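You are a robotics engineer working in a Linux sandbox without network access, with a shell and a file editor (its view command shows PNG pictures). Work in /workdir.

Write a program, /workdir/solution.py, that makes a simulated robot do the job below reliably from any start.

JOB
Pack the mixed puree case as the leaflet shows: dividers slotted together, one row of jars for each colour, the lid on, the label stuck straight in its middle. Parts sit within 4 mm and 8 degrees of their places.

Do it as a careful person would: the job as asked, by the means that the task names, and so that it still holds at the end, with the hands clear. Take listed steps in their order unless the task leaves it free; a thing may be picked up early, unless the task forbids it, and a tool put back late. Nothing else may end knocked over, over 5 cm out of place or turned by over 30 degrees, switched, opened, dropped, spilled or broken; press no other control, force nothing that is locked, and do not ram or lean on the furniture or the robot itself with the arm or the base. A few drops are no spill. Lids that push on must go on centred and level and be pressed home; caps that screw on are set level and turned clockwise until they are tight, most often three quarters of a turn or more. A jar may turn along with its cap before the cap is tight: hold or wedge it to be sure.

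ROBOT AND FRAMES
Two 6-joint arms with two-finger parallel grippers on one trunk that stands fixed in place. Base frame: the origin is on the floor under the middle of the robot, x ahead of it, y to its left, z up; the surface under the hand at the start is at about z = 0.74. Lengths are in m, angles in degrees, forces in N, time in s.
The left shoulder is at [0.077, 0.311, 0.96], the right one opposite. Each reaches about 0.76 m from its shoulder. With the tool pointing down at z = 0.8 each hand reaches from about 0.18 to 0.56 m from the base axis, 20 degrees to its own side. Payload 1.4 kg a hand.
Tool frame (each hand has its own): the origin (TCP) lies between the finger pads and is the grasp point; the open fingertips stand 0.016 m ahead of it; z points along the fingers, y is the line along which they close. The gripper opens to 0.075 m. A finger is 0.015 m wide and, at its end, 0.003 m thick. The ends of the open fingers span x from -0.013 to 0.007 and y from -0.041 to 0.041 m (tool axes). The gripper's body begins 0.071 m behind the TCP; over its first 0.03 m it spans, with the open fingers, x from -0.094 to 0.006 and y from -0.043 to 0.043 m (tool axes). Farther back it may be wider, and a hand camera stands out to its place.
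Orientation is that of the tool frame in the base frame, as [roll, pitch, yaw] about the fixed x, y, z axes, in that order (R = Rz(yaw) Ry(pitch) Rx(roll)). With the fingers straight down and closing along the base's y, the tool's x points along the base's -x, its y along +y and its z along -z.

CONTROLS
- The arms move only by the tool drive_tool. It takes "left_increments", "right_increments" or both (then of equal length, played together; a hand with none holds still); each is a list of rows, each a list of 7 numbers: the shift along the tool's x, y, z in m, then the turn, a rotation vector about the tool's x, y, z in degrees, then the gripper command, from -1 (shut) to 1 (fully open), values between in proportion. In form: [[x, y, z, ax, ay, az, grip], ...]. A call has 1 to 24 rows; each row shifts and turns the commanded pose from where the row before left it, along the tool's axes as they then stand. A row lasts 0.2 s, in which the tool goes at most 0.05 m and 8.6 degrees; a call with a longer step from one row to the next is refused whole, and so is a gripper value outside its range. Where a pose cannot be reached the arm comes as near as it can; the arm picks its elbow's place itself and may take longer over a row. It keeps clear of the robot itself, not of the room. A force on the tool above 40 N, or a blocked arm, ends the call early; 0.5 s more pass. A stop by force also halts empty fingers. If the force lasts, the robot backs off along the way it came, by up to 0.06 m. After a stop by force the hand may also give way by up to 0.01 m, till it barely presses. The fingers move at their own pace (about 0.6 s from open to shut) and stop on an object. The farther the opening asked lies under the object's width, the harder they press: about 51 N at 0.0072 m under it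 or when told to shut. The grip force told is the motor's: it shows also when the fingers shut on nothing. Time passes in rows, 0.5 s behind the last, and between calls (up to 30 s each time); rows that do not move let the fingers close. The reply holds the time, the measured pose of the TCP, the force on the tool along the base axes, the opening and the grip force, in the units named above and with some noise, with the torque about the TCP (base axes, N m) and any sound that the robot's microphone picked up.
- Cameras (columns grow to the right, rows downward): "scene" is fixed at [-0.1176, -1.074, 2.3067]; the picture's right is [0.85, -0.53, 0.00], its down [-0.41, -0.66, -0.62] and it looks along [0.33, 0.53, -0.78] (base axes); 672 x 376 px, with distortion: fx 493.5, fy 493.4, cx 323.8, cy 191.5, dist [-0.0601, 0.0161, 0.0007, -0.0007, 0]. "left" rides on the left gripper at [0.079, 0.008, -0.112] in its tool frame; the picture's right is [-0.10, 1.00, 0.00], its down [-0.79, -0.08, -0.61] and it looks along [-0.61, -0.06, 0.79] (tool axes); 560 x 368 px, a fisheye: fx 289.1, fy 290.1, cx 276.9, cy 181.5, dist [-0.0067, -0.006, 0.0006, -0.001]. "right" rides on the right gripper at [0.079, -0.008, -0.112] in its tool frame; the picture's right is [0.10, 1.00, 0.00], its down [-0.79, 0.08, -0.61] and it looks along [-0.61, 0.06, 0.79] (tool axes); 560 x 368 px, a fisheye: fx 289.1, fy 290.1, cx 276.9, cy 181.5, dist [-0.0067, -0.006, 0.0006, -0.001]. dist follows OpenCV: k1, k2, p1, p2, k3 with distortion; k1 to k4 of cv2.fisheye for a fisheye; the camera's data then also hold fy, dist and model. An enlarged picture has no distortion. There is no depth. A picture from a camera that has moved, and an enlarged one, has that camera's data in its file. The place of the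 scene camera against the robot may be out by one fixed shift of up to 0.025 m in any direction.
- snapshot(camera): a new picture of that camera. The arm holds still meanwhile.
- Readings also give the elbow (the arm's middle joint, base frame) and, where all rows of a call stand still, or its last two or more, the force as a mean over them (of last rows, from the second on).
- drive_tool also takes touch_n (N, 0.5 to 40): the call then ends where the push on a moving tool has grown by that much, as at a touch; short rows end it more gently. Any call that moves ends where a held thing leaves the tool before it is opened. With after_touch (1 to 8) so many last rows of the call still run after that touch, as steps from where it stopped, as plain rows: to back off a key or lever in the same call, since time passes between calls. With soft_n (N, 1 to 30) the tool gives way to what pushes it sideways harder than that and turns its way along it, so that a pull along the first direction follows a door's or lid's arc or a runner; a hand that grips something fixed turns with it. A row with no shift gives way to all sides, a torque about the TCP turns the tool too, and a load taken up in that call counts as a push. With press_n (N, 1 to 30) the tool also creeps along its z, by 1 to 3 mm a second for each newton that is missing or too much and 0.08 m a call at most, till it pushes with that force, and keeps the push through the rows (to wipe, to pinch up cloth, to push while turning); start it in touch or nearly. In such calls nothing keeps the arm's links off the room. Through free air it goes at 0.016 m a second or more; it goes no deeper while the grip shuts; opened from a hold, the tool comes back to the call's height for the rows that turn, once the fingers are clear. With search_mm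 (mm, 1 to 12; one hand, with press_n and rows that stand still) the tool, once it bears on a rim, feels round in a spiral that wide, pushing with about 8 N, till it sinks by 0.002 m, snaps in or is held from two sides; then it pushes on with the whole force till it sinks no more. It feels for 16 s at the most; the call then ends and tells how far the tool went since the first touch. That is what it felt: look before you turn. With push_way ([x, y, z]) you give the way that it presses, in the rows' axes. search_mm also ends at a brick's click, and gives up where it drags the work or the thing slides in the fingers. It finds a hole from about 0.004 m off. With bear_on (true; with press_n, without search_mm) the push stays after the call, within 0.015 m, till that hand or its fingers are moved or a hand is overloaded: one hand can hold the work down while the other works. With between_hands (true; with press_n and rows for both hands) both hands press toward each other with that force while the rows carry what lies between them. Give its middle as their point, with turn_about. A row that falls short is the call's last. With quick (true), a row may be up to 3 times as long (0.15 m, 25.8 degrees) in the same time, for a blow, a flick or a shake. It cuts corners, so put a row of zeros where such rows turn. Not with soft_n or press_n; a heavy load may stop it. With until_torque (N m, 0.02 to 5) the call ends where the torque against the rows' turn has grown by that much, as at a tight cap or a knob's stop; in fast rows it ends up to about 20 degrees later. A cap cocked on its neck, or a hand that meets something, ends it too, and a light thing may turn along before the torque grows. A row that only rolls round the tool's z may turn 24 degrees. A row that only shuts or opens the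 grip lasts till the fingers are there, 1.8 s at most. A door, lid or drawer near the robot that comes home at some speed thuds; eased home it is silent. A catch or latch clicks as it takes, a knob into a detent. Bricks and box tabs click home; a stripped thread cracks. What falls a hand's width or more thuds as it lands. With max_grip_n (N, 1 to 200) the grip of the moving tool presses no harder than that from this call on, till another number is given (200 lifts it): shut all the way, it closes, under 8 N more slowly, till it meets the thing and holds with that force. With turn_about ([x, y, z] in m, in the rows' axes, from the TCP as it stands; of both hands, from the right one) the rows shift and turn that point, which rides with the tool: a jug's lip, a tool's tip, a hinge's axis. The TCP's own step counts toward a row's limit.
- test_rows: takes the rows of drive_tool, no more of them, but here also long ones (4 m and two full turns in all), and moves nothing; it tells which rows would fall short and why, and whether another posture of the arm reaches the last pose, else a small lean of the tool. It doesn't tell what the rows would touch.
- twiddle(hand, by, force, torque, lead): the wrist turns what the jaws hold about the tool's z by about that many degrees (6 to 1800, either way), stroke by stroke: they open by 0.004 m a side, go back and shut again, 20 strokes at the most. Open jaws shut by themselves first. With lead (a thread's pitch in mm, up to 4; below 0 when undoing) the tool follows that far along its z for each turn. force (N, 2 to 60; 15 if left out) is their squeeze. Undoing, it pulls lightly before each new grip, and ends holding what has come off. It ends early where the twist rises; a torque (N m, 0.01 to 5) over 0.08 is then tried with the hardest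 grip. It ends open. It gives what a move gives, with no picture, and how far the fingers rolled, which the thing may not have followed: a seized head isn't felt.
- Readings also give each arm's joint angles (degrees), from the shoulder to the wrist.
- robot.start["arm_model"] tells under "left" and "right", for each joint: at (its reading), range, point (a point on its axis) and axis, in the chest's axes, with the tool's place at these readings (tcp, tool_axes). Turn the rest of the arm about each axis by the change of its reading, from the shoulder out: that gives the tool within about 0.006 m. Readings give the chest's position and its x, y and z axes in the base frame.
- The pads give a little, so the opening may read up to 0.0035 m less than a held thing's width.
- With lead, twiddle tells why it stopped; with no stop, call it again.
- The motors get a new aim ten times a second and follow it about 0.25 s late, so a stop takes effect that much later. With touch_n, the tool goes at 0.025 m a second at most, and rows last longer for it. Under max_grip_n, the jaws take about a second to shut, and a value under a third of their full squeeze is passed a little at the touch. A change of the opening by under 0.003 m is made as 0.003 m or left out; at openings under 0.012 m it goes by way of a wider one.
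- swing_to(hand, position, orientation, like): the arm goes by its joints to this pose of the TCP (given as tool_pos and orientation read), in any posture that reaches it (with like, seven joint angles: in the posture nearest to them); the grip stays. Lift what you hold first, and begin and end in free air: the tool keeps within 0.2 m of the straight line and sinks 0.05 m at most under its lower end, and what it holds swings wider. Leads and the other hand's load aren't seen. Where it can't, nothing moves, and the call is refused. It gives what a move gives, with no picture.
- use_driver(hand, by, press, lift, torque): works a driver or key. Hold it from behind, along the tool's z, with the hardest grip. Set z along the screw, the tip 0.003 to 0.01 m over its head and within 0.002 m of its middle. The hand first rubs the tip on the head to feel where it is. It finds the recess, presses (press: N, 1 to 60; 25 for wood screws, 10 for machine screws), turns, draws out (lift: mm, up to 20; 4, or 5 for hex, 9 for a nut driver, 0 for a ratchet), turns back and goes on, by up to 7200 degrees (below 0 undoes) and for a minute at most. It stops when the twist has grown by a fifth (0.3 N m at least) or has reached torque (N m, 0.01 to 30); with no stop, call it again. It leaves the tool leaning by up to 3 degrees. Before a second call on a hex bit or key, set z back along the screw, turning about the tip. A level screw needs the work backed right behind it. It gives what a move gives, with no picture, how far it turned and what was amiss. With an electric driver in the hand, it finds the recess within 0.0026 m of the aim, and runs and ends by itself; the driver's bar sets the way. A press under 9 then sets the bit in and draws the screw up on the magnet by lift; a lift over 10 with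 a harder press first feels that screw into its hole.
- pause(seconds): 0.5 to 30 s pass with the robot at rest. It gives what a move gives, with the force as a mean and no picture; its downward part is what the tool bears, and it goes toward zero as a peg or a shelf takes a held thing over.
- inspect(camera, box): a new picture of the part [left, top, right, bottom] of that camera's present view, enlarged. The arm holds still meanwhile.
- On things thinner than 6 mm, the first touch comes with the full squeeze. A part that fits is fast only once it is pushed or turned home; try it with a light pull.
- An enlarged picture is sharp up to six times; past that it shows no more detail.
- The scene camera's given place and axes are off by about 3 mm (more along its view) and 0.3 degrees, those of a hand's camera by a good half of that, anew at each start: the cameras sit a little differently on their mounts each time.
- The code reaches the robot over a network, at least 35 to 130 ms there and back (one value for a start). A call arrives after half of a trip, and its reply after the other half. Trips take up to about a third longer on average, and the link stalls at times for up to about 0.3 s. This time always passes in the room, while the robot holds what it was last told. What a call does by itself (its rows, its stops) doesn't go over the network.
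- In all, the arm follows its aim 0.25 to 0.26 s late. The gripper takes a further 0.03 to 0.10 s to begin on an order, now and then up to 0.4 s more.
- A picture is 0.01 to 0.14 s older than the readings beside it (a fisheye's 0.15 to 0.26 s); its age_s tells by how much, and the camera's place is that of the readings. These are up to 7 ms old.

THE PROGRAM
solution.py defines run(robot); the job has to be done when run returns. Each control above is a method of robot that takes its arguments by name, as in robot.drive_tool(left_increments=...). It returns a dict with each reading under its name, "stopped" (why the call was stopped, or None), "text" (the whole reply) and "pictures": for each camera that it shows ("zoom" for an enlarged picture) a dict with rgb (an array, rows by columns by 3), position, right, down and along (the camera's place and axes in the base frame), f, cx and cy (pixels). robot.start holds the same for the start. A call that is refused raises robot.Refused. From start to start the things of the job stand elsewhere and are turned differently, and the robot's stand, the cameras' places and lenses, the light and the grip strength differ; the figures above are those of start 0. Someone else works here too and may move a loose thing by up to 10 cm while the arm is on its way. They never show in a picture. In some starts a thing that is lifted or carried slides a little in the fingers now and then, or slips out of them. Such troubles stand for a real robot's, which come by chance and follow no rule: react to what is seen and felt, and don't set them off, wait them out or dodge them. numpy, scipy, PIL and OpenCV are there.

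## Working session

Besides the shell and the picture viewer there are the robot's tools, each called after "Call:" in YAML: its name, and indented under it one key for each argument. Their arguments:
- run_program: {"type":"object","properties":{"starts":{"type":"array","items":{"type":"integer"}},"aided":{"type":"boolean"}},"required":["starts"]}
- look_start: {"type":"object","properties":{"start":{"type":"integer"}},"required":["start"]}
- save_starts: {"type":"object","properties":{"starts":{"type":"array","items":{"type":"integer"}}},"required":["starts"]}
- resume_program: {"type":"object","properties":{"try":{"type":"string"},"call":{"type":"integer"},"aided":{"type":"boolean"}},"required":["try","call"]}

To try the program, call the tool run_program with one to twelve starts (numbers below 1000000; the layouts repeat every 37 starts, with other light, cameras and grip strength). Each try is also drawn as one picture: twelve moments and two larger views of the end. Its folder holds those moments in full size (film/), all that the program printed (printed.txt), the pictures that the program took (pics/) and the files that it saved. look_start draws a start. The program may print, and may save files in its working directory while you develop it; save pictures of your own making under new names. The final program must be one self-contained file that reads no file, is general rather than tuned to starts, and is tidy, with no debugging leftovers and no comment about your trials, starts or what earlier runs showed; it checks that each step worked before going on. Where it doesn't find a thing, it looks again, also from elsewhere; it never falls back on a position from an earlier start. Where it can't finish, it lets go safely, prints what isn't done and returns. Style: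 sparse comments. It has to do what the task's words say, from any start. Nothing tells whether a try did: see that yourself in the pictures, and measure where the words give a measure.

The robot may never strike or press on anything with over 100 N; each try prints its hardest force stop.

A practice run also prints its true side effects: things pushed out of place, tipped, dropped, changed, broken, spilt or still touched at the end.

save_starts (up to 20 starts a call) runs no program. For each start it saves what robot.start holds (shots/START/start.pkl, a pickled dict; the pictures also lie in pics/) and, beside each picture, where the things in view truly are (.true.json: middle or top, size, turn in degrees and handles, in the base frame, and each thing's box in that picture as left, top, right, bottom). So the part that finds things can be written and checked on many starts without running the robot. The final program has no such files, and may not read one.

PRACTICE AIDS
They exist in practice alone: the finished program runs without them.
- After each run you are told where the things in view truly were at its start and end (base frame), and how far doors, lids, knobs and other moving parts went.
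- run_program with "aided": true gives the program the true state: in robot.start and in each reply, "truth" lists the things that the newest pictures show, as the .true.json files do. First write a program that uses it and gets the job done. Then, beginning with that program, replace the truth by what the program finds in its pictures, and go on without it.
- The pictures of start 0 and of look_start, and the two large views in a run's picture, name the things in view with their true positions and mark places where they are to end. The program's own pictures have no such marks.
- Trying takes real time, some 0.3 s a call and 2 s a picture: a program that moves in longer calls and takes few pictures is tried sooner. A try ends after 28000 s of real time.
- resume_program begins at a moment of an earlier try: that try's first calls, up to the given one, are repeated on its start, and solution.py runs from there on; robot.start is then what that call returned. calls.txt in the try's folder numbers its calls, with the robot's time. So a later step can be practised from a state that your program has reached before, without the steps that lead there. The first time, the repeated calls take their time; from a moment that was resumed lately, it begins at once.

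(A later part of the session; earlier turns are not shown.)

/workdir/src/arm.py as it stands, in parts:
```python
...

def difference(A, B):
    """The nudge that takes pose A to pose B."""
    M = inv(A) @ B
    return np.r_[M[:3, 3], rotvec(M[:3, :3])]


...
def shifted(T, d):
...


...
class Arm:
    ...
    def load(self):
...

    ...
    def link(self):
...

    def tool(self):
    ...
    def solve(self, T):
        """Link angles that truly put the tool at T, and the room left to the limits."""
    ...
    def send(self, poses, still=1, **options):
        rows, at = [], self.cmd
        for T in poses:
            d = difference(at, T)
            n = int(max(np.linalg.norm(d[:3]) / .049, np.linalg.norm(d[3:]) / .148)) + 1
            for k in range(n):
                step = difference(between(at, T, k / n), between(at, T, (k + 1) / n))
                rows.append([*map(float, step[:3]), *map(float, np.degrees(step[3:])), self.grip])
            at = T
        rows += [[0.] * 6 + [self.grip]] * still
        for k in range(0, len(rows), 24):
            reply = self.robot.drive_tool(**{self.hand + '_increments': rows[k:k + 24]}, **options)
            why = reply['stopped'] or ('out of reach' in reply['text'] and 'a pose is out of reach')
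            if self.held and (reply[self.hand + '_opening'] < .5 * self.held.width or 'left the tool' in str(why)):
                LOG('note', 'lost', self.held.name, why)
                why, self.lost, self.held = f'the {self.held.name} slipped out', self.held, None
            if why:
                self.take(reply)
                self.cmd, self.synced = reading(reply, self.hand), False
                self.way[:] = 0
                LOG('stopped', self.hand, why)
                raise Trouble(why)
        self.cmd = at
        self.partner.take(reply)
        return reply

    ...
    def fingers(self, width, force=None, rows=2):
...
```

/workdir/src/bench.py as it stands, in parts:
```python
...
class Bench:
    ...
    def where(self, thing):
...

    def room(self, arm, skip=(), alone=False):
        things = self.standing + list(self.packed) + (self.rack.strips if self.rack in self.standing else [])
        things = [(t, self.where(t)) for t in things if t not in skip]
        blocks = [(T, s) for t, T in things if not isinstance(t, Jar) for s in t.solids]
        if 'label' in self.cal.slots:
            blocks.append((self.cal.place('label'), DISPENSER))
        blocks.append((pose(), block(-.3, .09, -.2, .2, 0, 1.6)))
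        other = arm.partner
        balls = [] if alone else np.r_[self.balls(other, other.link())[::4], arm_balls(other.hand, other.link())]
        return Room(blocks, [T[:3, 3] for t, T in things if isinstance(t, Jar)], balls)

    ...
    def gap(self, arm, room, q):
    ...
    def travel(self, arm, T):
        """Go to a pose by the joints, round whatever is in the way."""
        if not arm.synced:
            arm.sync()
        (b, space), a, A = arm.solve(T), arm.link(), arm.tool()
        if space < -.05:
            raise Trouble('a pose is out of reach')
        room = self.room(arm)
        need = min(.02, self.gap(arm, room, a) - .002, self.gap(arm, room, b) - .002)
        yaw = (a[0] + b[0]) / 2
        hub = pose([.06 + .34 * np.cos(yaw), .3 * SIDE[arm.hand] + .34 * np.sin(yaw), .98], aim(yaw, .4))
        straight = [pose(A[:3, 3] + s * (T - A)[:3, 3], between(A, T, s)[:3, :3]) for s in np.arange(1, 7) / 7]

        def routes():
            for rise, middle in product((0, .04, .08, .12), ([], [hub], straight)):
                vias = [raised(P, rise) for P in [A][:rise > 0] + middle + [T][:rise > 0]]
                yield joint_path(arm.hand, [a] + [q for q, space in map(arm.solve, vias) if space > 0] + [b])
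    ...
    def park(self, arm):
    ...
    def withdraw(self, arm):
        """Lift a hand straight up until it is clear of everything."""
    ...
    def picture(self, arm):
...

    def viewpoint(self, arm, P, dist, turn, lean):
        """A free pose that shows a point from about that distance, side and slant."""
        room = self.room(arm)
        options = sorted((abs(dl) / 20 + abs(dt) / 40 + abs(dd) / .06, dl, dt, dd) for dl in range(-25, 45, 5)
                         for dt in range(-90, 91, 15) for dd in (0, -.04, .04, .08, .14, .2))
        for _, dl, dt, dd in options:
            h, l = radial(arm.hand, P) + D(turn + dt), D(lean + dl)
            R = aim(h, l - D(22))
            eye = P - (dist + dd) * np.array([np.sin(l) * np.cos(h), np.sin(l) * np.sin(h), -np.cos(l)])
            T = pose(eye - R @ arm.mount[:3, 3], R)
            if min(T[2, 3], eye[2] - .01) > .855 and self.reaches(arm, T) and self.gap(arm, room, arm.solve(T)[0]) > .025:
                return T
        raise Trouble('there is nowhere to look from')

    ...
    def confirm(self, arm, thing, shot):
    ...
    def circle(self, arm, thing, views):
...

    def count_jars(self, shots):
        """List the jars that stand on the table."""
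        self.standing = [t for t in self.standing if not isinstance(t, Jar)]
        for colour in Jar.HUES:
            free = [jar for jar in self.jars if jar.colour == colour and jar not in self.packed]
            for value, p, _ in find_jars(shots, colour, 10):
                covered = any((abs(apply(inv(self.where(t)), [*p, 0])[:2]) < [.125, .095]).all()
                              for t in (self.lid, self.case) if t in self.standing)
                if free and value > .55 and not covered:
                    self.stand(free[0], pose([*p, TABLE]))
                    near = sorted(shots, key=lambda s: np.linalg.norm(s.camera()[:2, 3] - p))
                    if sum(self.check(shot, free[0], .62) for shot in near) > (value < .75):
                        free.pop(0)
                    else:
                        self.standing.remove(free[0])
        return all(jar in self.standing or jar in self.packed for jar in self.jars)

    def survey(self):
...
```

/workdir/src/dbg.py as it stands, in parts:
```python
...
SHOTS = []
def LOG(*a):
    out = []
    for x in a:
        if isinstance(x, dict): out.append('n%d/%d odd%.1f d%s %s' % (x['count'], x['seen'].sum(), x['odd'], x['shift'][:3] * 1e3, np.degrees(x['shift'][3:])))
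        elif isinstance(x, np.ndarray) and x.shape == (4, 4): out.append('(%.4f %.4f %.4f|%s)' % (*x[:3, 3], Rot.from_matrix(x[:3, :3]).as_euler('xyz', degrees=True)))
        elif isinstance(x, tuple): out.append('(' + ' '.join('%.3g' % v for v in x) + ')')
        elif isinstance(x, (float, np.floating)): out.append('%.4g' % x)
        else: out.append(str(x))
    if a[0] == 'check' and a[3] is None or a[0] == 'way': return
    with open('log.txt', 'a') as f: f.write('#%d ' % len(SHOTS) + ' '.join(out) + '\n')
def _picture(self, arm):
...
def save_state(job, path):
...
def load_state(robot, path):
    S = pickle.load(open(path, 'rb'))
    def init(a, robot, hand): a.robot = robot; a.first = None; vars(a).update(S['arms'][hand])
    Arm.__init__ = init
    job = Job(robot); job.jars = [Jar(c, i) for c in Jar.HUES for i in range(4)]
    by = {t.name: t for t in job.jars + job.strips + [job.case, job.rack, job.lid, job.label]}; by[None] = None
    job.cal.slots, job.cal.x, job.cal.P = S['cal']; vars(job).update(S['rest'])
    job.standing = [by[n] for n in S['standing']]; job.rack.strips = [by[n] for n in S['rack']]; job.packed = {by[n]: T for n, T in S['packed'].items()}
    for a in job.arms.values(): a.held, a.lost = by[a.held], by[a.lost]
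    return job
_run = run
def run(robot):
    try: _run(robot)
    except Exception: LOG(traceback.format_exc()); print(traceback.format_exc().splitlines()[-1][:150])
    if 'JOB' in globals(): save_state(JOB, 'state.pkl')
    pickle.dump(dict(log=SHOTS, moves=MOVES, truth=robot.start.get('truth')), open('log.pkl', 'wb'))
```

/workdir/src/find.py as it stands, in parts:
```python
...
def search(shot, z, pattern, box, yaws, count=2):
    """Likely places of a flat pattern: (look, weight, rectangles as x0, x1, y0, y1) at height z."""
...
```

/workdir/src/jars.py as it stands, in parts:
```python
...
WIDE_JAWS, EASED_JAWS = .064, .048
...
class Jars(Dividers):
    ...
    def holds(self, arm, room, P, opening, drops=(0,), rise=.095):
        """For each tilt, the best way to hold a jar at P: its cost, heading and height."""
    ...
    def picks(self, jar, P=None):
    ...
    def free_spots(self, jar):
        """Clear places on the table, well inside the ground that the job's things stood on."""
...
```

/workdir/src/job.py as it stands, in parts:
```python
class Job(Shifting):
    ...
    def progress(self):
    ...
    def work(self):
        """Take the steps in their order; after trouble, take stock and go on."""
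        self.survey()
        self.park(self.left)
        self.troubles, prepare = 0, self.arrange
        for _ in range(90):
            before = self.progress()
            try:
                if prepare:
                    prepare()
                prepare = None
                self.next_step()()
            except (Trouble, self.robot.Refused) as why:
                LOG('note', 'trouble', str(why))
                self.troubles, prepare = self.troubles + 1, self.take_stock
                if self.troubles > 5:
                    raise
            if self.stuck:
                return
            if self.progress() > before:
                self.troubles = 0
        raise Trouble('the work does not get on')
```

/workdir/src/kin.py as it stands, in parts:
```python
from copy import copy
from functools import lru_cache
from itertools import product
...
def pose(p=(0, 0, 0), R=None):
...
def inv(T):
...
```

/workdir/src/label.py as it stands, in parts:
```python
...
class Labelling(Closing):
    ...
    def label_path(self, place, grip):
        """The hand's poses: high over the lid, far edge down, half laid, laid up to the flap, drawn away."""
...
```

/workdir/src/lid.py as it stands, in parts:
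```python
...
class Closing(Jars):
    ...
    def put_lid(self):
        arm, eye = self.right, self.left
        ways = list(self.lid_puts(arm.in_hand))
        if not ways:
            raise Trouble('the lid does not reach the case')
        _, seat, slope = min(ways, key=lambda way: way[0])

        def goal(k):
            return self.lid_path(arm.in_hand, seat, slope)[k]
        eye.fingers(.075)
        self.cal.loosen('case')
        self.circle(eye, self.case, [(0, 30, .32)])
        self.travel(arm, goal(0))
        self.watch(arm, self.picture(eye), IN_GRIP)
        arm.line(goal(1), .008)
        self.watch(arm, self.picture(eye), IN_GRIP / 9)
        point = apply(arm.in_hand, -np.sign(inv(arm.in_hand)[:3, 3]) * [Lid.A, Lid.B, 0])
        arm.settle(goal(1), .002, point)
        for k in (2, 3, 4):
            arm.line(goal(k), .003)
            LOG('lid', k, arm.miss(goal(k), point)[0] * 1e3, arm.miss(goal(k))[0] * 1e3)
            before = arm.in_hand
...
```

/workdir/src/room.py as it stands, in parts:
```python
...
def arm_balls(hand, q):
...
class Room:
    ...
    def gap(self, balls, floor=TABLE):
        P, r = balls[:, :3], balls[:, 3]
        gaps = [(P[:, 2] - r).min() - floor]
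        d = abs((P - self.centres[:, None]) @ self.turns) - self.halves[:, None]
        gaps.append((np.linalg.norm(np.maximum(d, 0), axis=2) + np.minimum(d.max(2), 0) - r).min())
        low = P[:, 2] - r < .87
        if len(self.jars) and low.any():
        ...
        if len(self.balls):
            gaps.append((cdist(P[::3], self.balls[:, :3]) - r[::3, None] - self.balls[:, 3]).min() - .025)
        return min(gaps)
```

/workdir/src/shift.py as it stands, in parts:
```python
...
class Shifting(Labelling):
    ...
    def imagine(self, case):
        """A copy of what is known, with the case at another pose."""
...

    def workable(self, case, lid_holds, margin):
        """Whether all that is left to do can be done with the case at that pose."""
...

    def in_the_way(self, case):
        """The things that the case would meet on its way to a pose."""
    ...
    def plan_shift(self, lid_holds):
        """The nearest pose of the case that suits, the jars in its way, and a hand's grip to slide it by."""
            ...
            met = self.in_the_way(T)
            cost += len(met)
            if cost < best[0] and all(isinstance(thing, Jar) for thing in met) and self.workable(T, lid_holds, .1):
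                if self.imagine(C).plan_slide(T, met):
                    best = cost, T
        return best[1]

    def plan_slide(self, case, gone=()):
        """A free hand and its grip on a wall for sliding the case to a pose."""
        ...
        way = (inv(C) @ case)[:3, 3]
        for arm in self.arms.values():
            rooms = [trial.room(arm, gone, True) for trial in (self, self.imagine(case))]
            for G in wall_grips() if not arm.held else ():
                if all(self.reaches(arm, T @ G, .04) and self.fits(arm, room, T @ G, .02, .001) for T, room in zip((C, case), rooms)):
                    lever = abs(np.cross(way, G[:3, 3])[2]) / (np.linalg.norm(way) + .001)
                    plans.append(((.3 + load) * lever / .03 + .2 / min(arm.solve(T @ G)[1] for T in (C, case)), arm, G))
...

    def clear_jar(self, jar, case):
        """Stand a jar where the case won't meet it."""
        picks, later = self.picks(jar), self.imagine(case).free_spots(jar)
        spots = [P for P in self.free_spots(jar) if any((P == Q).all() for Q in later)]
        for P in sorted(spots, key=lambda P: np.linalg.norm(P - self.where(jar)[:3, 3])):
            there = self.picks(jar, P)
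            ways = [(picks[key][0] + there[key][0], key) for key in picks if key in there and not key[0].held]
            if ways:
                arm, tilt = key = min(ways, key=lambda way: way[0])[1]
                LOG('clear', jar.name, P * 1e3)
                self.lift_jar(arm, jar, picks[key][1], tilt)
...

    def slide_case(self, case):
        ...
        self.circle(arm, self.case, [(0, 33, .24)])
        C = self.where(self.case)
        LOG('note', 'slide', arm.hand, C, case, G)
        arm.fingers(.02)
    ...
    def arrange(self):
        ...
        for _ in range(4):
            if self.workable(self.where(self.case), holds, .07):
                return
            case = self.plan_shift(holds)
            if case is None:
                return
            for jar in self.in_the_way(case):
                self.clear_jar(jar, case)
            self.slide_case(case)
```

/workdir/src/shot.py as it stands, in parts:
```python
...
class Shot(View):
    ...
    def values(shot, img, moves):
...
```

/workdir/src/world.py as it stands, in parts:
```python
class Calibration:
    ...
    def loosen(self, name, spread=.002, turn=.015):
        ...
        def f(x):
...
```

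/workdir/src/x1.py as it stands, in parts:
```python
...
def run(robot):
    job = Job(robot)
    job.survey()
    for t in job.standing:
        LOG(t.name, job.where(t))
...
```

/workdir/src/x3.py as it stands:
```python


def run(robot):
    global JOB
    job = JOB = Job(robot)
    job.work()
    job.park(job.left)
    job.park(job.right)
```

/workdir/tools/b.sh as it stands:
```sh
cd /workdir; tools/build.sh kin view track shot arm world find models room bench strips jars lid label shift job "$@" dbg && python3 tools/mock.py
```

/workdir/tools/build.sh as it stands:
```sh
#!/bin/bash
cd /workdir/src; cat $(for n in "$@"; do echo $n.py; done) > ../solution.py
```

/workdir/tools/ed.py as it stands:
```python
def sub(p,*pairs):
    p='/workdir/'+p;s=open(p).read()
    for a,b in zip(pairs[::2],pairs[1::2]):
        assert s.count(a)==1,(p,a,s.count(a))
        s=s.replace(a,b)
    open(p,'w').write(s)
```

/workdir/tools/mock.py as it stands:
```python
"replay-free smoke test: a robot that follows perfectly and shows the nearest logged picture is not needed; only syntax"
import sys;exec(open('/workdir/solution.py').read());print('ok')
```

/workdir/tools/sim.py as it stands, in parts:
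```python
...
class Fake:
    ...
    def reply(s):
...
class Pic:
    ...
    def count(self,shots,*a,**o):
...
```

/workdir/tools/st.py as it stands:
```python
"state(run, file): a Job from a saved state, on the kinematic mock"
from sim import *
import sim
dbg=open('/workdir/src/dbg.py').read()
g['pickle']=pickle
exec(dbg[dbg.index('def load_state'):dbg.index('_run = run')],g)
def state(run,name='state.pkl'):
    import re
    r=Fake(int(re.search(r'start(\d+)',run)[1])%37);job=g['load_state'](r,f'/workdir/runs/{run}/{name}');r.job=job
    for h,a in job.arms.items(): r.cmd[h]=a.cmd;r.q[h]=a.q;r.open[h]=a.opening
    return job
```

```bash
cd /workdir; grep -n -B6 -A3 "stopped" runs/040_start4/log.txt | cut -c1-170 | head -14; echo; for s in 9 3; do awk '/label plan/{f=1} f' runs/040_start$s/log.txt | grep -v -E "peel|press" | cut -c1-150; done; grep -c . runs/040_start4/calls.txt; awk '$4=="snapshot"{n++; if(n==61||n==62)print}' runs/040_start4/calls.txt
```

```text
350-#61 sink 20.9 [-0.4 -0.3 -0.9]
351-#61 sink 16.5 [-0.8  0.5 -0.5]
352-#61 sink 11.6 [-0.5  0.7  0.4]
353-#61 sink 5.5 [ 1.2 -0.6  2.5]
354-#61 sink 4.2 [ 0.7 -0.7 -0.2]
355-#61 sink -0.2 [-0.6  0.2  0.2]
356:#61 stopped left a pose is out of reach
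357-#61 note trouble a pose is out of reach
358-#62 check right case n106/106 odd0.9 d[-3.3 -1.7 -0.4] [ 0.1  0.  -0.3]
359-#63 check right case n100/100 odd1.6 d[ 1.1  1.1 -0.5] [ 0.1 -0.   0.1]

#143 note label plan (0.6341 0.3393 0.8147|[  0.   0. -66.]) -1 [ -0. -90.]
#144 check left label n92/92 odd0.8 d[0.9 0.4 0.1] [ 0.1 -0.   0. ]
#147 check right lid n142/142 odd0.8 d[-1.6 -0.1  1. ] [0.  0.1 0. ]
#148 check right lid n128/142 odd0.7 d[ 0.4  0.4 -0.5] [0. 0. 0.]
#148 watch label n73/86 odd1.8 d[-2.  -2.1 -4.6] [-5.5  4.  -1.7]
#149 check right lid n125/142 odd1.6 d[ 0.3  0.4 -1.2] [ 0.  -0.  -0.1]
#149 watch label n75/92 odd1.1 d[ 0.4  0.7 -1. ] [-1.   0.1  0.3]
#150 check right lid n117/141 odd1.2 d[-0.3 -0.  -0.9] [ 0.  0. -0.]
#150 laid n79/92 odd1.1 d[3.2 2.1 0.8] [-0.3  0.4  0.3]
#151 check right lid n120/142 odd0.5 d[ 0.1  0.1 -0.1] [ 0.  -0.1 -0.4]
#151 laid n79/92 odd1.1 d[2.6 2.1 1.2] [-0.5  0.2  0.4]
#152 check right lid n120/142 odd0.5 d[0. 0. 0.] [ 0.  -0.1 -0.1]
#152 laid n79/92 odd1.1 d[2.6 2.1 1.2] [-0.5  0.2  0.4]
#153 check right lid n143/143 odd1.4 d[-0.1 -0.  -0.5] [0.1 0.  0.2]
#154 check right lid n143/143 odd0.6 d[-0.2 -0.1 -0.3] [0.  0.  0.1]
#154 laid n92/92 odd1.1 d[3.  2.1 1. ] [-0.3  0.4  0.3]
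#155 check right lid n142/142 odd1.3 d[-0.1 -0.9 -0.5] [-0.   0.   0.1]
#156 check right lid n142/142 odd0.6 d[-0.2 -0.5 -0.4] [0.  0.  0.1]
#156 laid n92/92 odd1.1 d[3. 2. 1.] [-0.3  0.4  0.3]
#140 note label plan (0.6802 0.2925 0.8153|[  0.    0.  -79.6]) 1 [  0. -90.]
#141 check left label n70/81 odd1.4 d[ 1.9  1.2 -0.2] [ 0. -0. -0.]
#144 check right lid n144/144 odd0.6 d[ 0.5 -0.6 -0.9] [-0.   0.  -0.1]
#145 check right lid n133/144 odd0.2 d[-0.3  0.1  0. ] [-0.  0. -0.]
#145 watch label n73/92 odd1.1 d[-1.4  0.1 -4.9] [-5.5 -2.   0.9]
#146 check right lid n130/142 odd0.8 d[-0.2 -0.1 -0.6] [-0.  0.  0.]
#146 watch label n71/92 odd0.6 d[ 0.5  0.5 -0.3] [-0.1 -0.3 -0.4]
#147 check right lid n129/143 odd0.2 d[0.3 0.4 0. ] [-0. -0.  0.]
#147 laid n59/92 odd0.8 d[-2.  -0.5  1. ] [0.  0.8 0.2]
#148 check right lid n88/143 odd3.5 d[0.  0.6 2.4] [ 0.1 -0.1 -0.5]
#148 laid n70/92 odd1.3 d[-0.7  0.6  1.8] [-0.3  1.4  0.5]
#149 check right lid n142/142 odd3.2 d[-1.9 -0.3 -0.5] [-0.1  0.1  0.6]
#150 check right lid n142/142 odd0.7 d[-1.  -0.2 -0.4] [-0.   0.   0.3]
#150 laid n92/92 odd0.9 d[ 0.9 -0.8  1.5] [-0.3  0.4  0.5]
#151 check right lid n143/143 odd1.0 d[ 0.6  0.5 -0.3] [-0.  -0.   0.1]
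#152 check right lid n143/143 odd0.4 d[ 0.4  0.3 -0.2] [-0.  0.  0.]
#152 laid n92/92 odd0.9 d[ 0.9 -0.8  1.5] [-0.4  0.4  0.5]
621
348 556.1 s snapshot
378 596.1 s snapshot
```

```bash
cd /workdir; sed -n 366,378p runs/040_start4/calls.txt | tr '\n' ';'; cat > solution.py <<'E'
def run(robot):
    print([l for l in robot.start['text'].splitlines() if 'reach' in l or 'angles' in l or 'tool_pos' in l])
E
cd tools; cat > /tmp/t2.py <<'E'
import pickle,numpy as np
np.set_printoptions(precision=1,suppress=True,linewidth=200)
L=pickle.load(open('/workdir/runs/040_start4/log.pkl','rb'))
for m in [m for m in L['moves'] if m['k']==61][-6:]: print(m['hand'],m['n'],np.degrees(m['q0']),np.degrees(m['q']),np.degrees(m['cmd']))
E
python3 /tmp/t2.py
```

```text
366 575.6 s drive_tool;367 576.6 s drive_tool;368 577.6 s drive_tool;369 578.7 s drive_tool;370 579.7 s drive_tool;371 580.8 s drive_tool;372 582.5 s drive_tool;373 584.4 s drive_tool;374 585.2 s swing_to;375 590.7 s drive_tool;376 591.7 s drive_tool;377 596.0 s drive_tool;378 596.1 s snapshot;left 1 [-39.4  55.2  65.1  23.3  97.3   7.6] [-39.7  55.2  66.5  21.9  97.4   7.5] [-40.   56.1  66.1  19.9  98.4   6.9]
left 1 [-39.7  55.2  66.5  21.9  97.4   7.5] [-39.7  55.5  66.2  22.   97.8   7.5] [-40.   56.5  64.4  21.1  98.6   6.9]
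left 1 [-39.7  55.5  66.2  22.   97.8   7.5] [-39.8  56.5  65.4  22.   98.    7.6] [-40.   57.   64.4  18.9  98.6   6.9]
left 4 [-39.7  56.3  65.8  21.9  97.8   7.5] [-39.4  58.2  53.   30.4  97.7   7.5] [-39.2  53.5  62.3  25.6  97.8   7.5]
left 21 [-39.5  58.   53.5  30.2  97.8   7.6] [ 30.    3.6  96.4  75.9  88.8 -23.4] [ 30.    2.8  97.1  76.4  88.3 -23.7]
right 15 [-31.1   0.7  98.4  74.2  91.   23.4] [33.1 37.2 64.8 67.8 89.1 -1.4] [33.2 39.  62.9 67.5 88.3 -1.8]
```

Call:
resume_program:
  try: "040_start4"
  call: 372

```text
start 4: the program ran to its end; ended at 583 s after 0 calls; force stops 0; side effects: none; picture: runs/042_start4/film.png
truly, at the start (base frame, m): puree case middle [0.414, -0.052, 0.777], turned 97.0 degrees; long divider strip middle [0.349, -0.312, 0.772], turned -97.0 degrees; long divider strip middle [0.379, -0.316, 0.772], turned -97.0 degrees; short divider strip middle [0.409, -0.32, 0.773], turned -97.0 degrees; short divider strip middle [0.438, -0.324, 0.773], turned -97.0 degrees; short divider strip middle [0.468, -0.328, 0.773], turned -97.0 degrees; puree jar middle [0.407, 0.459, 0.774], turned -136.0 degrees; puree jar middle [0.506, 0.344, 0.774], turned 2.0 degrees; puree jar middle [0.667, 0.195, 0.774], turned 2.0 degrees; puree jar middle [0.578, 0.119, 0.774], turned -80.0 degrees; puree jar middle [0.66, 0.471, 0.774], turned 156.0 degrees; puree jar middle [0.566, 0.224, 0.774], turned 99.0 degrees; puree jar middle [0.461, 0.249, 0.774], turned 79.0 degrees; puree jar middle [0.434, 0.14, 0.774], turned -21.0 degrees; puree jar middle [0.524, 0.423, 0.774], turned -138.0 degrees; puree jar middle [0.339, 0.23, 0.774], turned 123.0 degrees
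truly, at the end (base frame, m): puree case middle [0.462, -0.056, 0.777], turned 105.0 degrees; long divider strip middle [0.489, -0.047, 0.77], turned -75.0 degrees; long divider strip middle [0.434, -0.062, 0.77], turned -75.0 degrees; short divider strip middle [0.475, -0.11, 0.769], turned -166.0 degrees; short divider strip middle [0.462, -0.055, 0.769], turned -166.0 degrees; short divider strip middle [0.447, 0.0, 0.769], turned -165.0 degrees; puree jar middle [0.407, 0.459, 0.774], turned -136.0 degrees; puree jar middle [0.506, 0.344, 0.774], turned 2.0 degrees; puree jar middle [0.667, 0.195, 0.774], turned 2.0 degrees; puree jar middle [0.578, 0.119, 0.774], turned -80.0 degrees; puree jar middle [0.66, 0.471, 0.774], turned 156.0 degrees; puree jar middle [0.566, 0.224, 0.774], turned 99.0 degrees; puree jar middle [0.461, 0.249, 0.774], turned 79.0 degrees; puree jar middle [0.434, 0.14, 0.774], turned -21.0 degrees; puree jar middle [0.51, -0.015, 0.778], turned -179.0 degrees; puree jar middle [0.339, 0.23, 0.774], turned 123.0 degrees
['left_tool_pos: [0.5209, -0.0603, 0.8082]', 'left_joint angles: [39.7, 56.3, 0.0, 65.7, 22.0, 97.8, 7.5]', "left hand out of reach, approached as far as the arm can: row 1 (row 1: the arm can't take that pose from this posture; short by 0.0 m and 4.0 degrees)", 'right_tool_pos: [0.2774, -0.4478, 1.0004]', 'right_joint angles: [-31.1, 0.7, 0.0, 98.4, 74.2, 89.0, -23.4]']
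```

```bash
cd /workdir/tools; cat > /tmp/t2.py <<'E'
import pickle,numpy as np
np.set_printoptions(precision=1,suppress=True,linewidth=200)
for s in (3,4,9,12):
  L=pickle.load(open(f'/workdir/runs/040_start{s}/log.pkl','rb'))
  for h in ('left','right'):
    b=np.degrees([m['bias'] for m in L['moves'] if m['hand']==h]);f=np.degrees([m['fr'] for m in L['moves'] if m['hand']==h])
    print(s,h,'bias',b.min(0),b.max(0),'fr',f.min(0),f.max(0))
E
python3 /tmp/t2.py; cat stubs.py; cat /workdir/src/x4.py /workdir/src/x6.py | head -70
```

```text
3 left bias [-0.4 -0.9 -0.9 -1.9 -0.6 -0.2] [0.2 0.5 1.3 0.5 0.5 1.3] fr [0.3 1.  0.6 0.3 0.6 0.6] [0.4 1.6 1.1 1.3 0.9 0.9]
3 right bias [-0.3 -0.5 -2.1 -1.  -0.9 -0.6] [0.3 1.6 0.5 1.1 0.4 0.5] fr [0.2 1.  0.6 0.4 0.5 0.4] [0.4 1.6 1.3 1.2 0.8 0.7]
4 left bias [-0.2 -0.3 -1.  -1.7 -0.2 -0.4] [0.3 1.  0.4 0.3 0.3 0.3] fr [0.2 0.9 0.6 0.5 0.6 0.5] [0.5 1.4 1.1 1.1 0.7 0.8]
4 right bias [-0.2 -0.2 -0.7 -1.4 -0.3 -0.3] [0.4 0.8 0.6 0.3 0.2 0.3] fr [0.2 1.  0.6 0.4 0.6 0.4] [0.3 1.4 1.1 0.9 0.8 0.6]
9 left bias [-0.2 -1.  -0.6 -2.4 -0.3 -1.1] [0.8 0.3 1.3 0.4 0.6 0.3] fr [0.3 1.  0.5 0.5 0.6 0.5] [0.5 1.6 1.1 1.3 0.9 0.8]
9 right bias [-0.3 -1.1 -1.1 -1.3 -1.  -1.3] [0.6 0.6 1.2 0.7 0.5 0.2] fr [0.3 1.  0.5 0.4 0.6 0.6] [0.6 1.6 1.2 1.2 1.2 0.9]
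12 left bias [-0.  -0.8 -1.1 -2.2 -0.5 -0.4] [0.4 1.1 0.4 0.4 0.2 0.1] fr [0.2 0.9 0.6 0.5 0.5 0.4] [0.3 1.6 1.1 1.1 0.7 0.6]
12 right bias [-0.4 -1.1 -0.7 -1.  -0.5 -0.3] [0.2 0.4 1.3 1.1 0.3 0.6] fr [0.3 0.9 0.5 0.5 0.6 0.5] [0.4 1.5 1.1 1.  1.  0.7]
Bench.measure_held = lambda self, shot: True
true_mount = lambda shots: shots[0].arm.mount
Jar.shows_cap = lambda *a: True
Jars.count_cells = lambda *a: None
Closing.watch = lambda *a: None
Closing.lid_corners = lambda self: (apply(raised(self.where(self.case), .078), [[x, y, 0] for x in (-.1, .1) for y in (-.07, .07)]), np.zeros(3))
Labelling.label_error = lambda *a: pose()


def run(robot):
    import pickle
    job = Bench(robot)
    arm = job.right
    data = []
    for P, tilt in (([.48, -.12, .88], .35), ([.40, -.3, .88], .1)):
        job.travel(arm, pose(P, aim(radial('right', P), tilt)))
        q0 = arm.q.copy()
        seq = []
        x = 0
        for step, n in ((.15, 16), (-.15, 30), (.3, 16), (-.3, 16), (.07, 50), (-.6, 7), (.6, 7)):
            for _ in range(n):
                x += step
                seq.append(x)
        for x in seq:
            qc = q0 + D(x) * np.array([.5, -1, 1, 1, 1, 1])
            r = arm.send([fk('right', qc)], 1)
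            arm.take(r)
            data.append((qc - q0, arm.q - q0, r['clock'], r['right_joint angles'], r['right_tool_pos'], r['right_orientation']))
    pickle.dump(data, open('data.pkl', 'wb'))


def run(robot):
    global JOB
    job = JOB = load_state(robot, '/workdir/runs/035_start18/seen.pkl')
    job.lid.z = job.lid.level = .818
    job.standing.remove(job.label)
    for a in TRIES:
        if peel(robot, job, *a):
            break


def peel(robot, job, x0, y0, turn, roll):
    left, right, label = job.left, job.right, job.label
    W = job.where(label)
    at = lambda x, y, z, dip=25: W @ pose([x, y, z], pinch(np.pi / 2 + D(turn), D(dip), D(roll))) @ inv(TIP)
    def go(*a, pic=False):
        T = at(*a)
        left.line(T, .003)
        r = robot.pause(seconds=.5)
        d = left.miss(T, TIP[:3, 3])[0]
        LOG('go', a, d @ W[:3, :3] * 1e3, left.opening, r['left_wrist_force'] @ W[:3, :3])
        if pic:
            robot.inspect(camera='left', box=[190, 60, 370, 178])
        return d[2]
    left.fingers(.024)
    job.travel(left, at(x0, -.07, .03))
    left.line(at(x0, -.055, -.003), .01)
    go(x0, y0, -.003)
    left.settle(at(x0, y0, -.002), .001, TIP[:3, 3])
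    LOG('width', (x0, y0, turn, roll), left.fingers(0, 50, 4))
    for z in (.006, .012, .018, .026, .034):
        if go(x0, y0 + z * .1, z, pic=z > .01) > .011:
            go(x0, y0, 0)
            left.fingers(.024)
            go(x0, -.06, -.003, pic=True)
            return False
    return True
TRIES = [(.028, -.033, 0, -90), (.028, -.025, 15, -90), (-.028, -.025, 0, -90), (-.028, -.025, -15, 90)]
```

```bash
cd /workdir/tools; cat > /tmp/e1.py <<'E'
from ed import sub
sub('src/kin.py', "from copy import copy\n", "import re\nfrom copy import copy\n")
sub('src/arm.py', '''def difference(A, B):''', '''def shortfall(reply):
    """Why a call did not get to its end; the joints' usual lag doesn't count."""
    lags = re.findall(r'short by ([\\d.]+) m and ([\\d.]+) degrees', reply['text'])
    if 'would meet' in reply['text'] or any(float(way) > .015 or float(turn) > 8 for way, turn in lags):
        return 'a pose is out of reach'
    return reply['stopped']


def difference(A, B):''',
'''            why = reply['stopped'] or ('out of reach' in reply['text'] and 'a pose is out of reach')
''', '''            why = shortfall(reply)
            self.synced &= 'out of reach' not in reply['text']
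            LOG('text', [line for line in reply['text'].splitlines() if re.search('reach|sound|hear|stopped|thud|click', line)])
''')
sub('src/room.py', "self.balls[:, 3]).min() - .025)", "self.balls[:, 3]).min() - .035)")
sub('src/bench.py', '''    def room(self, arm, skip=(), alone=False):
''', '''    def room(self, arm, skip=(), alone=False, coming=()):
        """What is in a hand's way; with the other arm, also at its coming poses, unless alone."""
''', '''        balls = [] if alone else np.r_[self.balls(other, other.link())[::4], arm_balls(other.hand, other.link())]
''', '''        postures = [] if alone else [other.link()] + [other.solve(T)[0] for T in coming]
        balls = [ball for q in postures for ball in (*self.balls(other, q)[::4], *arm_balls(other.hand, q))]
''', "if isinstance(t, Jar)], balls)", "if isinstance(t, Jar)], np.array(balls))",
'''    def viewpoint(self, arm, P, dist, turn, lean):''', '''    def viewpoint(self, arm, P, dist, turn, lean, coming=()):''',
'''        room = self.room(arm)
        options = sorted((abs(dl)''', '''        room = self.room(arm, coming=coming)
        options = sorted((abs(dl)''', "self.gap(arm, room, arm.solve(T)[0]) > .025", "self.gap(arm, room, arm.solve(T)[0]) > .022",
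'''    def count_jars(self, shots):''', '''    def stand_by(self, eye, thing, dist, lean, coming):
        """Confirm a thing's place from where the other hand's coming work on it can be watched."""
        eye.fingers(.075)
        self.cal.loosen(thing.name)
        for _ in range(3):
            T = self.viewpoint(eye, np.array([*self.where(thing)[:2, 3], thing.level]), dist, 0, lean, coming())
            if np.linalg.norm(difference(eye.tool(), T)[:3]) < .03:
                break
            self.travel(eye, T)
            self.confirm(eye, thing, self.picture(eye))

    def count_jars(self, shots):''')
sub('src/lid.py', '''        eye.fingers(.075)
        self.cal.loosen('case')
        self.circle(eye, self.case, [(0, 30, .32)])
''', '''        self.stand_by(eye, self.case, .32, 30, lambda: [goal(0), goal(4)])
''')
sub('src/label.py', '''        eye.fingers(.075)
        self.cal.loosen('lid')
        self.circle(eye, self.lid, [(0, 12, .24)])
        self.travel(arm, self.label_path(self.where(self.lid) @ self.label_turn, inv(arm.in_hand))[0])
''', '''
        def ahead():
            return self.label_path(self.where(self.lid) @ self.label_turn, inv(arm.in_hand))
        LOG('state', self)
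        self.stand_by(eye, self.lid, .24, 12, lambda: ahead()[::2])
        self.travel(arm, ahead()[0])
''')
sub('src/job.py', '''        for arm in self.arms.values():
            self.withdraw(arm)
        for arm in self.arms.values():
            self.park(arm)
''', '''        for arm in sorted(self.arms.values(), key=lambda arm: arm.tool()[2, 3], reverse=self.troubles % 3 < 2):
            self.withdraw(arm)
            self.park(arm)
''', '''        self.survey()
        self.park(self.left)
        self.troubles, prepare = 0, self.arrange
''', '''        self.troubles, prepare = 0, self.arrange
''', '''                prepare = None
''', '''                prepare = None
                LOG('state', self)
''')
sub('src/bench.py', '''        C = self.where(self.case)
        self.far_side''', '''        self.park(left)
        C = self.where(self.case)
        self.far_side''')
sub('src/x3.py', "    job.work()", "    job.survey()\n    job.work()")
sub('src/dbg.py', '''def LOG(*a):
    out = []
''', '''CALLS = [0]
class Counted:
    def __init__(s, robot): s._r = robot; s.start = robot.start; s.Refused = robot.Refused
    def __getattr__(s, k):
        f = getattr(s._r, k)
        def g(**kw):
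            r = f(**kw); CALLS[0] += 1
            return r
        return g
def LOG(*a):
    out = []
    if a[0] == 'text' and not a[1]: return
    if a[0] == 'state': save_state(a[1], 'state_%d.pkl' % CALLS[0]); a = ('state', a[1].progress())
''', "f.write('#%d ' % len(SHOTS)", "f.write('#%d/%d ' % (len(SHOTS), CALLS[0])",
'''    job.standing = [by[n]''', '''    if job.lid_on: job.lid.z = job.lid.level = .818
    job.standing = [by[n]''', "    try: _run(robot)", "    try: _run(Counted(robot))")
sub('src/shift.py', '''    def workable(self, case, lid_holds, margin):''', '''    def can_pick(self, jar, gone=()):
        P = self.where(jar)[:3, 3]
        return any(any(self.holds(arm, self.room(arm, [jar, *gone], True), P, WIDE_JAWS + .004)) for arm in self.arms.values())

    def shadowed(self, case):
        """The jars that the case would keep the hands from, at a pose."""
        trial = self.imagine(case)
        near = [jar for jar in self.standing if isinstance(jar, Jar) and np.linalg.norm((self.where(jar) - case)[:2, 3]) < .3]
        return [jar for jar in near if not trial.can_pick(jar) and trial.can_pick(jar, [self.case, *self.packed])]

    def workable(self, case, lid_holds, margin):''',
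'''            cost += len(met)
            if cost < best[0] and all(isinstance(thing, Jar) for thing in met) and self.workable(T, lid_holds, .1):
                if self.imagine(C).plan_slide(T, met):
                    best = cost, T
        return best[1]
''', '''            if cost + len(met) < best[0] and all(isinstance(thing, Jar) for thing in met) and self.workable(T, lid_holds, .1):
                met += [jar for jar in self.shadowed(T) if jar not in met]
                if cost + len(met) < best[0] and all(self.can_pick(jar) for jar in met) and self.imagine(C).plan_slide(T, met):
                    best = cost + len(met), (T, met)
        return best[1]
''', '''        picks, later = self.picks(jar), self.imagine(case).free_spots(jar)
        spots = [P for P in self.free_spots(jar) if any((P == Q).all() for Q in later)]
        for P in sorted(spots, key=lambda P: np.linalg.norm(P - self.where(jar)[:3, 3])):
            there = self.picks(jar, P)
            ways = [(picks[key][0] + there[key][0], key) for key in picks if key in there and not key[0].held]
            if ways:
''', '''        picks, later = self.picks(jar), self.imagine(case)
        clear = later.free_spots(jar)
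        spots = [P for P in self.free_spots(jar) if any((P == Q).all() for Q in clear)]
        for P in sorted(spots, key=lambda P: np.linalg.norm(P - self.where(jar)[:3, 3])):
            there = self.picks(jar, P)
            ways = [(picks[key][0] + there[key][0], key) for key in picks if key in there and not key[0].held]
            if ways and later.picks(jar, P):
''', '''            if self.workable(self.where(self.case), holds, .07):
                return
            case = self.plan_shift(holds)
            if case is None:
                return
            for jar in self.in_the_way(case):
''', '''            case = self.where(self.case)
            plan = (self.shadowed(case) or not self.workable(case, holds, .07)) and self.plan_shift(holds)
            if not plan:
                return
            case, jars = plan
            for jar in jars:
''')
E
python3 /tmp/e1.py 2>&1 | tail -3 || true; PYTHONPATH=. python3 /tmp/e1.py 2>&1 | tail -3; cat mklay.py simall.sh
```

```text
  File "/tmp/e1.py", line 1, in <module>
    from ed import sub
ModuleNotFoundError: No module named 'ed'
"layouts/N.pkl from the first pictures' beliefs in runs"
import glob,pickle,os,re,sys
os.makedirs('/workdir/layouts',exist_ok=True)
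for f in sorted(glob.glob('/workdir/runs/0*_start*/log.pkl'))[::-1]:
    n=int(re.search(r'start(\d+)',f)[1])%37
    if os.path.exists(f'/workdir/layouts/{n}.pkl') or int(f.split('/')[3][:3])<14: continue
    L=pickle.load(open(f,'rb'))['log']
    for e in L:
        t=e.get('things',{})
        if sum('jar' in k for k in t)==12 and all(k in t for k in('lid','label','rack','case')):
            pickle.dump(t,open(f'/workdir/layouts/{n}.pkl','wb'));print(n,f.split('/')[3],*[(k,(t[k][:2,3]*1e3).round().astype(int).tolist()) for k in('case','rack','lid','label')]);break
cd /workdir; export OMP_NUM_THREADS=1 OPENBLAS_NUM_THREADS=1
python3 tools/sim.py 0 1 2 3 4 5 6 7 8 9 > /tmp/s1.txt 2>&1 &
python3 tools/sim.py 10 11 12 13 14 15 16 17 18 19 > /tmp/s2.txt 2>&1; wait; cat /tmp/s1.txt /tmp/s2.txt | cut -c1-${1:-230}
```

```bash
cd /workdir/tools; python3 mklay.py; ./b.sh x3; export OMP_NUM_THREADS=1; (timeout 500 python3 sim.py 4 3 > /tmp/a.txt &  timeout 500 python3 sim.py 12 9 > /tmp/b.txt; wait); cat /tmp/a.txt /tmp/b.txt | cut -c1-250
```

```text
4 040_start4 ('case', [414, -53]) ('rack', [408, -322]) ('lid', [643, -354]) ('label', [653, 327])
3 040_start3 ('case', [557, -71]) ('rack', [393, -350]) ('lid', [614, -403]) ('label', [680, 293])
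ok
4 [414. -53.] 96 ok | calls 716 pics 139 detours 0 drops [0, 6, 0, 6, 0, 0, 0, 0, 0, 0, 6, 12] slide left [44.  0.] 8 cleared 0 48s
3 [557. -71.] -2 ok | calls 729 pics 144 detours 0 drops [0, 0, 0, 6, 0, 0, 0, 0, 0, 0, 6, 9] slide right [-60.  30.] -8 cleared 1 59s
12 [456. -92.] 85 ok | calls 729 pics 139 detours 0 drops [0, 0, 6, 3, 0, 0, 0, 0, 0, 0, 6, 3] slide right [0. 0.] 23 cleared 0 43s
9 [446. -75.] 180 ok | calls 710 pics 135 detours 0 drops [0, 0, 3, 6, 0, 0, 0, 0, 0, 0, 0, 9] cleared 0 36s
```

```bash
cd /workdir/tools; cat > e1.py <<'E'
from ed import sub
sub('src/shift.py', '''    def shadowed(self, case):
        """The jars that the case would keep the hands from, at a pose."""
        trial = self.imagine(case)
        near = [jar for jar in self.standing if isinstance(jar, Jar) and np.linalg.norm((self.where(jar) - case)[:2, 3]) < .3]
        return [jar for jar in near if not trial.can_pick(jar) and trial.can_pick(jar, [self.case, *self.packed])]
''', '''    def shadowed(self, case, spare=0.):
        """The jars that the case would keep the hands from, at a pose or that much nearer to them."""
        jars = []
        for jar in self.standing:
            way = (self.where(jar) - case)[:3, 3]
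            if isinstance(jar, Jar) and np.linalg.norm(way) < .3:
                trial = self.imagine(shifted(case, spare * way / np.linalg.norm(way)))
                if not trial.can_pick(jar) and trial.can_pick(jar, [self.case, *self.packed]):
                    jars.append(jar)
        return jars
''', "self.shadowed(T) if", "self.shadowed(T, .01) if", "(self.shadowed(case) or", "(self.shadowed(case, .002) or")
E
python3 e1.py; ./b.sh x3; OMP_NUM_THREADS=1 timeout 500 python3 sim.py 4 | cut -c1-250
```

```text
ok
4 [414. -53.] 96 ok | calls 716 pics 139 detours 0 drops [0, 6, 0, 6, 0, 0, 0, 0, 0, 0, 6, 12] slide left [44.  0.] 8 cleared 0 48s
```

```bash
cd /workdir/tools; cat > /tmp/t1.py <<'E'
import sys; sys.path.insert(0,'/workdir/tools')
from st import *
job=state('040_start4')
C=job.where(job.case); print(C[:3,3]*1e3)
for j in job.standing:
    if isinstance(j,Jar): print(j.name, job.where(j)[:2,3]*1e3, job.can_pick(j), job.can_pick(j,[job.case,*job.packed]), [(k[0].hand,k[1]) for k in job.picks(j)][:4])
print([j.name for j in job.shadowed(C)])
L=pickle.load(open('/workdir/layouts/4.pkl','rb'))
print([(k,(T[:2,3]*1e3).round()) for k,T in L.items() if 'purple' in k])
E
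timeout 200 python3 /tmp/t1.py; grep -E " note " ../runs/040_start4/log.txt | cut -c1-160 | head
```

```text
[457.6 -57.3 740. ]
purple jar 3 [649.3   7.8] False True []
green jar 1 [457.9 247.6] True True [('left', 8), ('left', 16), ('left', 24), ('left', 32)]
green jar 2 [430.2 138.9] True True [('left', 8), ('left', 16), ('left', 24), ('left', 32)]
green jar 3 [562.9 223.1] True True [('left', 24), ('left', 32), ('left', 40), ('left', 48)]
green jar 4 [656.5 470.2] True True [('left', 48), ('left', 56), ('left', 64)]
orange jar 1 [403.9 459.1] True True [('left', 8), ('left', 16), ('left', 24), ('left', 32)]
orange jar 2 [662.2 192.4] True True [('left', 48), ('left', 56), ('left', 64)]
orange jar 3 [502.5 343.3] True True [('left', 8), ('left', 16), ('left', 24), ('left', 32)]
orange jar 4 [573.2 116.7] True True [('left', 32), ('left', 40), ('left', 48), ('left', 56)]
['purple jar 3']
[('purple jar 1', array([382., 340.])), ('purple jar 2', array([655.,   9.])), ('purple jar 3', array([340., 230.])), ('purple jar 4', array([526., 423.]))]
#19 note slide left (0.4153 -0.0520 0.7400|[ 0.   0.  96.4]) (0.4582 -0.0527 0.7400|[  0.    0.  104.3]) (0.0111 0.0860 0.0736|[180.  40.  -0.])
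#61 note trouble a pose is out of reach
#80 note trouble there is no way to bring the purple jar 3 to its cell
#94 note trouble there is no way to bring the purple jar 3 to its cell
#108 note trouble there is no way to bring the purple jar 3 to its cell
#122 note trouble there is no way to bring the purple jar 3 to its cell
#136 note trouble there is no way to bring the purple jar 3 to its cell
#150 note trouble there is no way to bring the purple jar 3 to its cell
```

```bash
cd /workdir/tools; cat > e1.py <<'E'
from ed import sub
sub('src/shift.py', '''                if not trial.can_pick(jar) and trial.can_pick(jar, [self.case, *self.packed]):
''', '''                trial.margin += 5 * spare
                if not trial.can_pick(jar) and self.can_pick(jar, [self.case, *self.packed]):
''', "self.shadowed(T, .01) if", "self.shadowed(T, .012) if")
E
python3 e1.py; ./b.sh x3; OMP_NUM_THREADS=1 timeout 500 python3 sim.py 4 | cut -c1-250
```

```text
ok
4 [414. -53.] 96 ok | calls 716 pics 139 detours 0 drops [0, 6, 0, 6, 0, 0, 0, 0, 0, 0, 6, 12] slide left [44.  0.] 8 cleared 0 50s
```

```bash
cd /workdir/tools; cat > /tmp/t1.py <<'E'
import sys; sys.path.insert(0,'/workdir/tools')
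from st import *
job=state('040_start4')
C=job.where(job.case); j=[j for j in job.standing if j.name=='purple jar 3'][0]
P=job.where(j)[:3,3]
for err in (1,0):
  if not err:
    for a in job.arms.values(): a.err=a.err*0
  for dx,dy in ((0,0),(.006,0),(-.006,0),(0,.005),(-.012,0)):
    t=job.imagine(shifted(C,[dx,dy,0]))
    print(err,dx,dy,[(k[0].hand,k[1],round(np.degrees(v[1])),round(v[0],1)) for k,v in t.picks(j).items()])
t=job.imagine(C);t.standing=[x for x in t.standing if x is not job.label]
print([(x.name,(job.where(x)[:2,3]*1e3).round()) for x in job.standing if not isinstance(x,Jar)])
E
timeout 200 python3 /tmp/t1.py
```

```text
1 0 0 []
1 0.006 0 []
1 -0.006 0 []
1 0 0.005 []
1 -0.012 0 []
0 0 0 [('right', 64, 68, np.float64(2.9))]
0 0.006 0 []
0 -0.006 0 [('right', 64, 68, np.float64(2.4))]
0 0 0.005 [('right', 64, 68, np.float64(3.4))]
0 -0.012 0 [('right', 64, 68, np.float64(2.2))]
[('case', array([458., -57.])), ('rack', array([ 405., -323.])), ('lid', array([ 640., -355.])), ('label', array([650., 326.]))]
```

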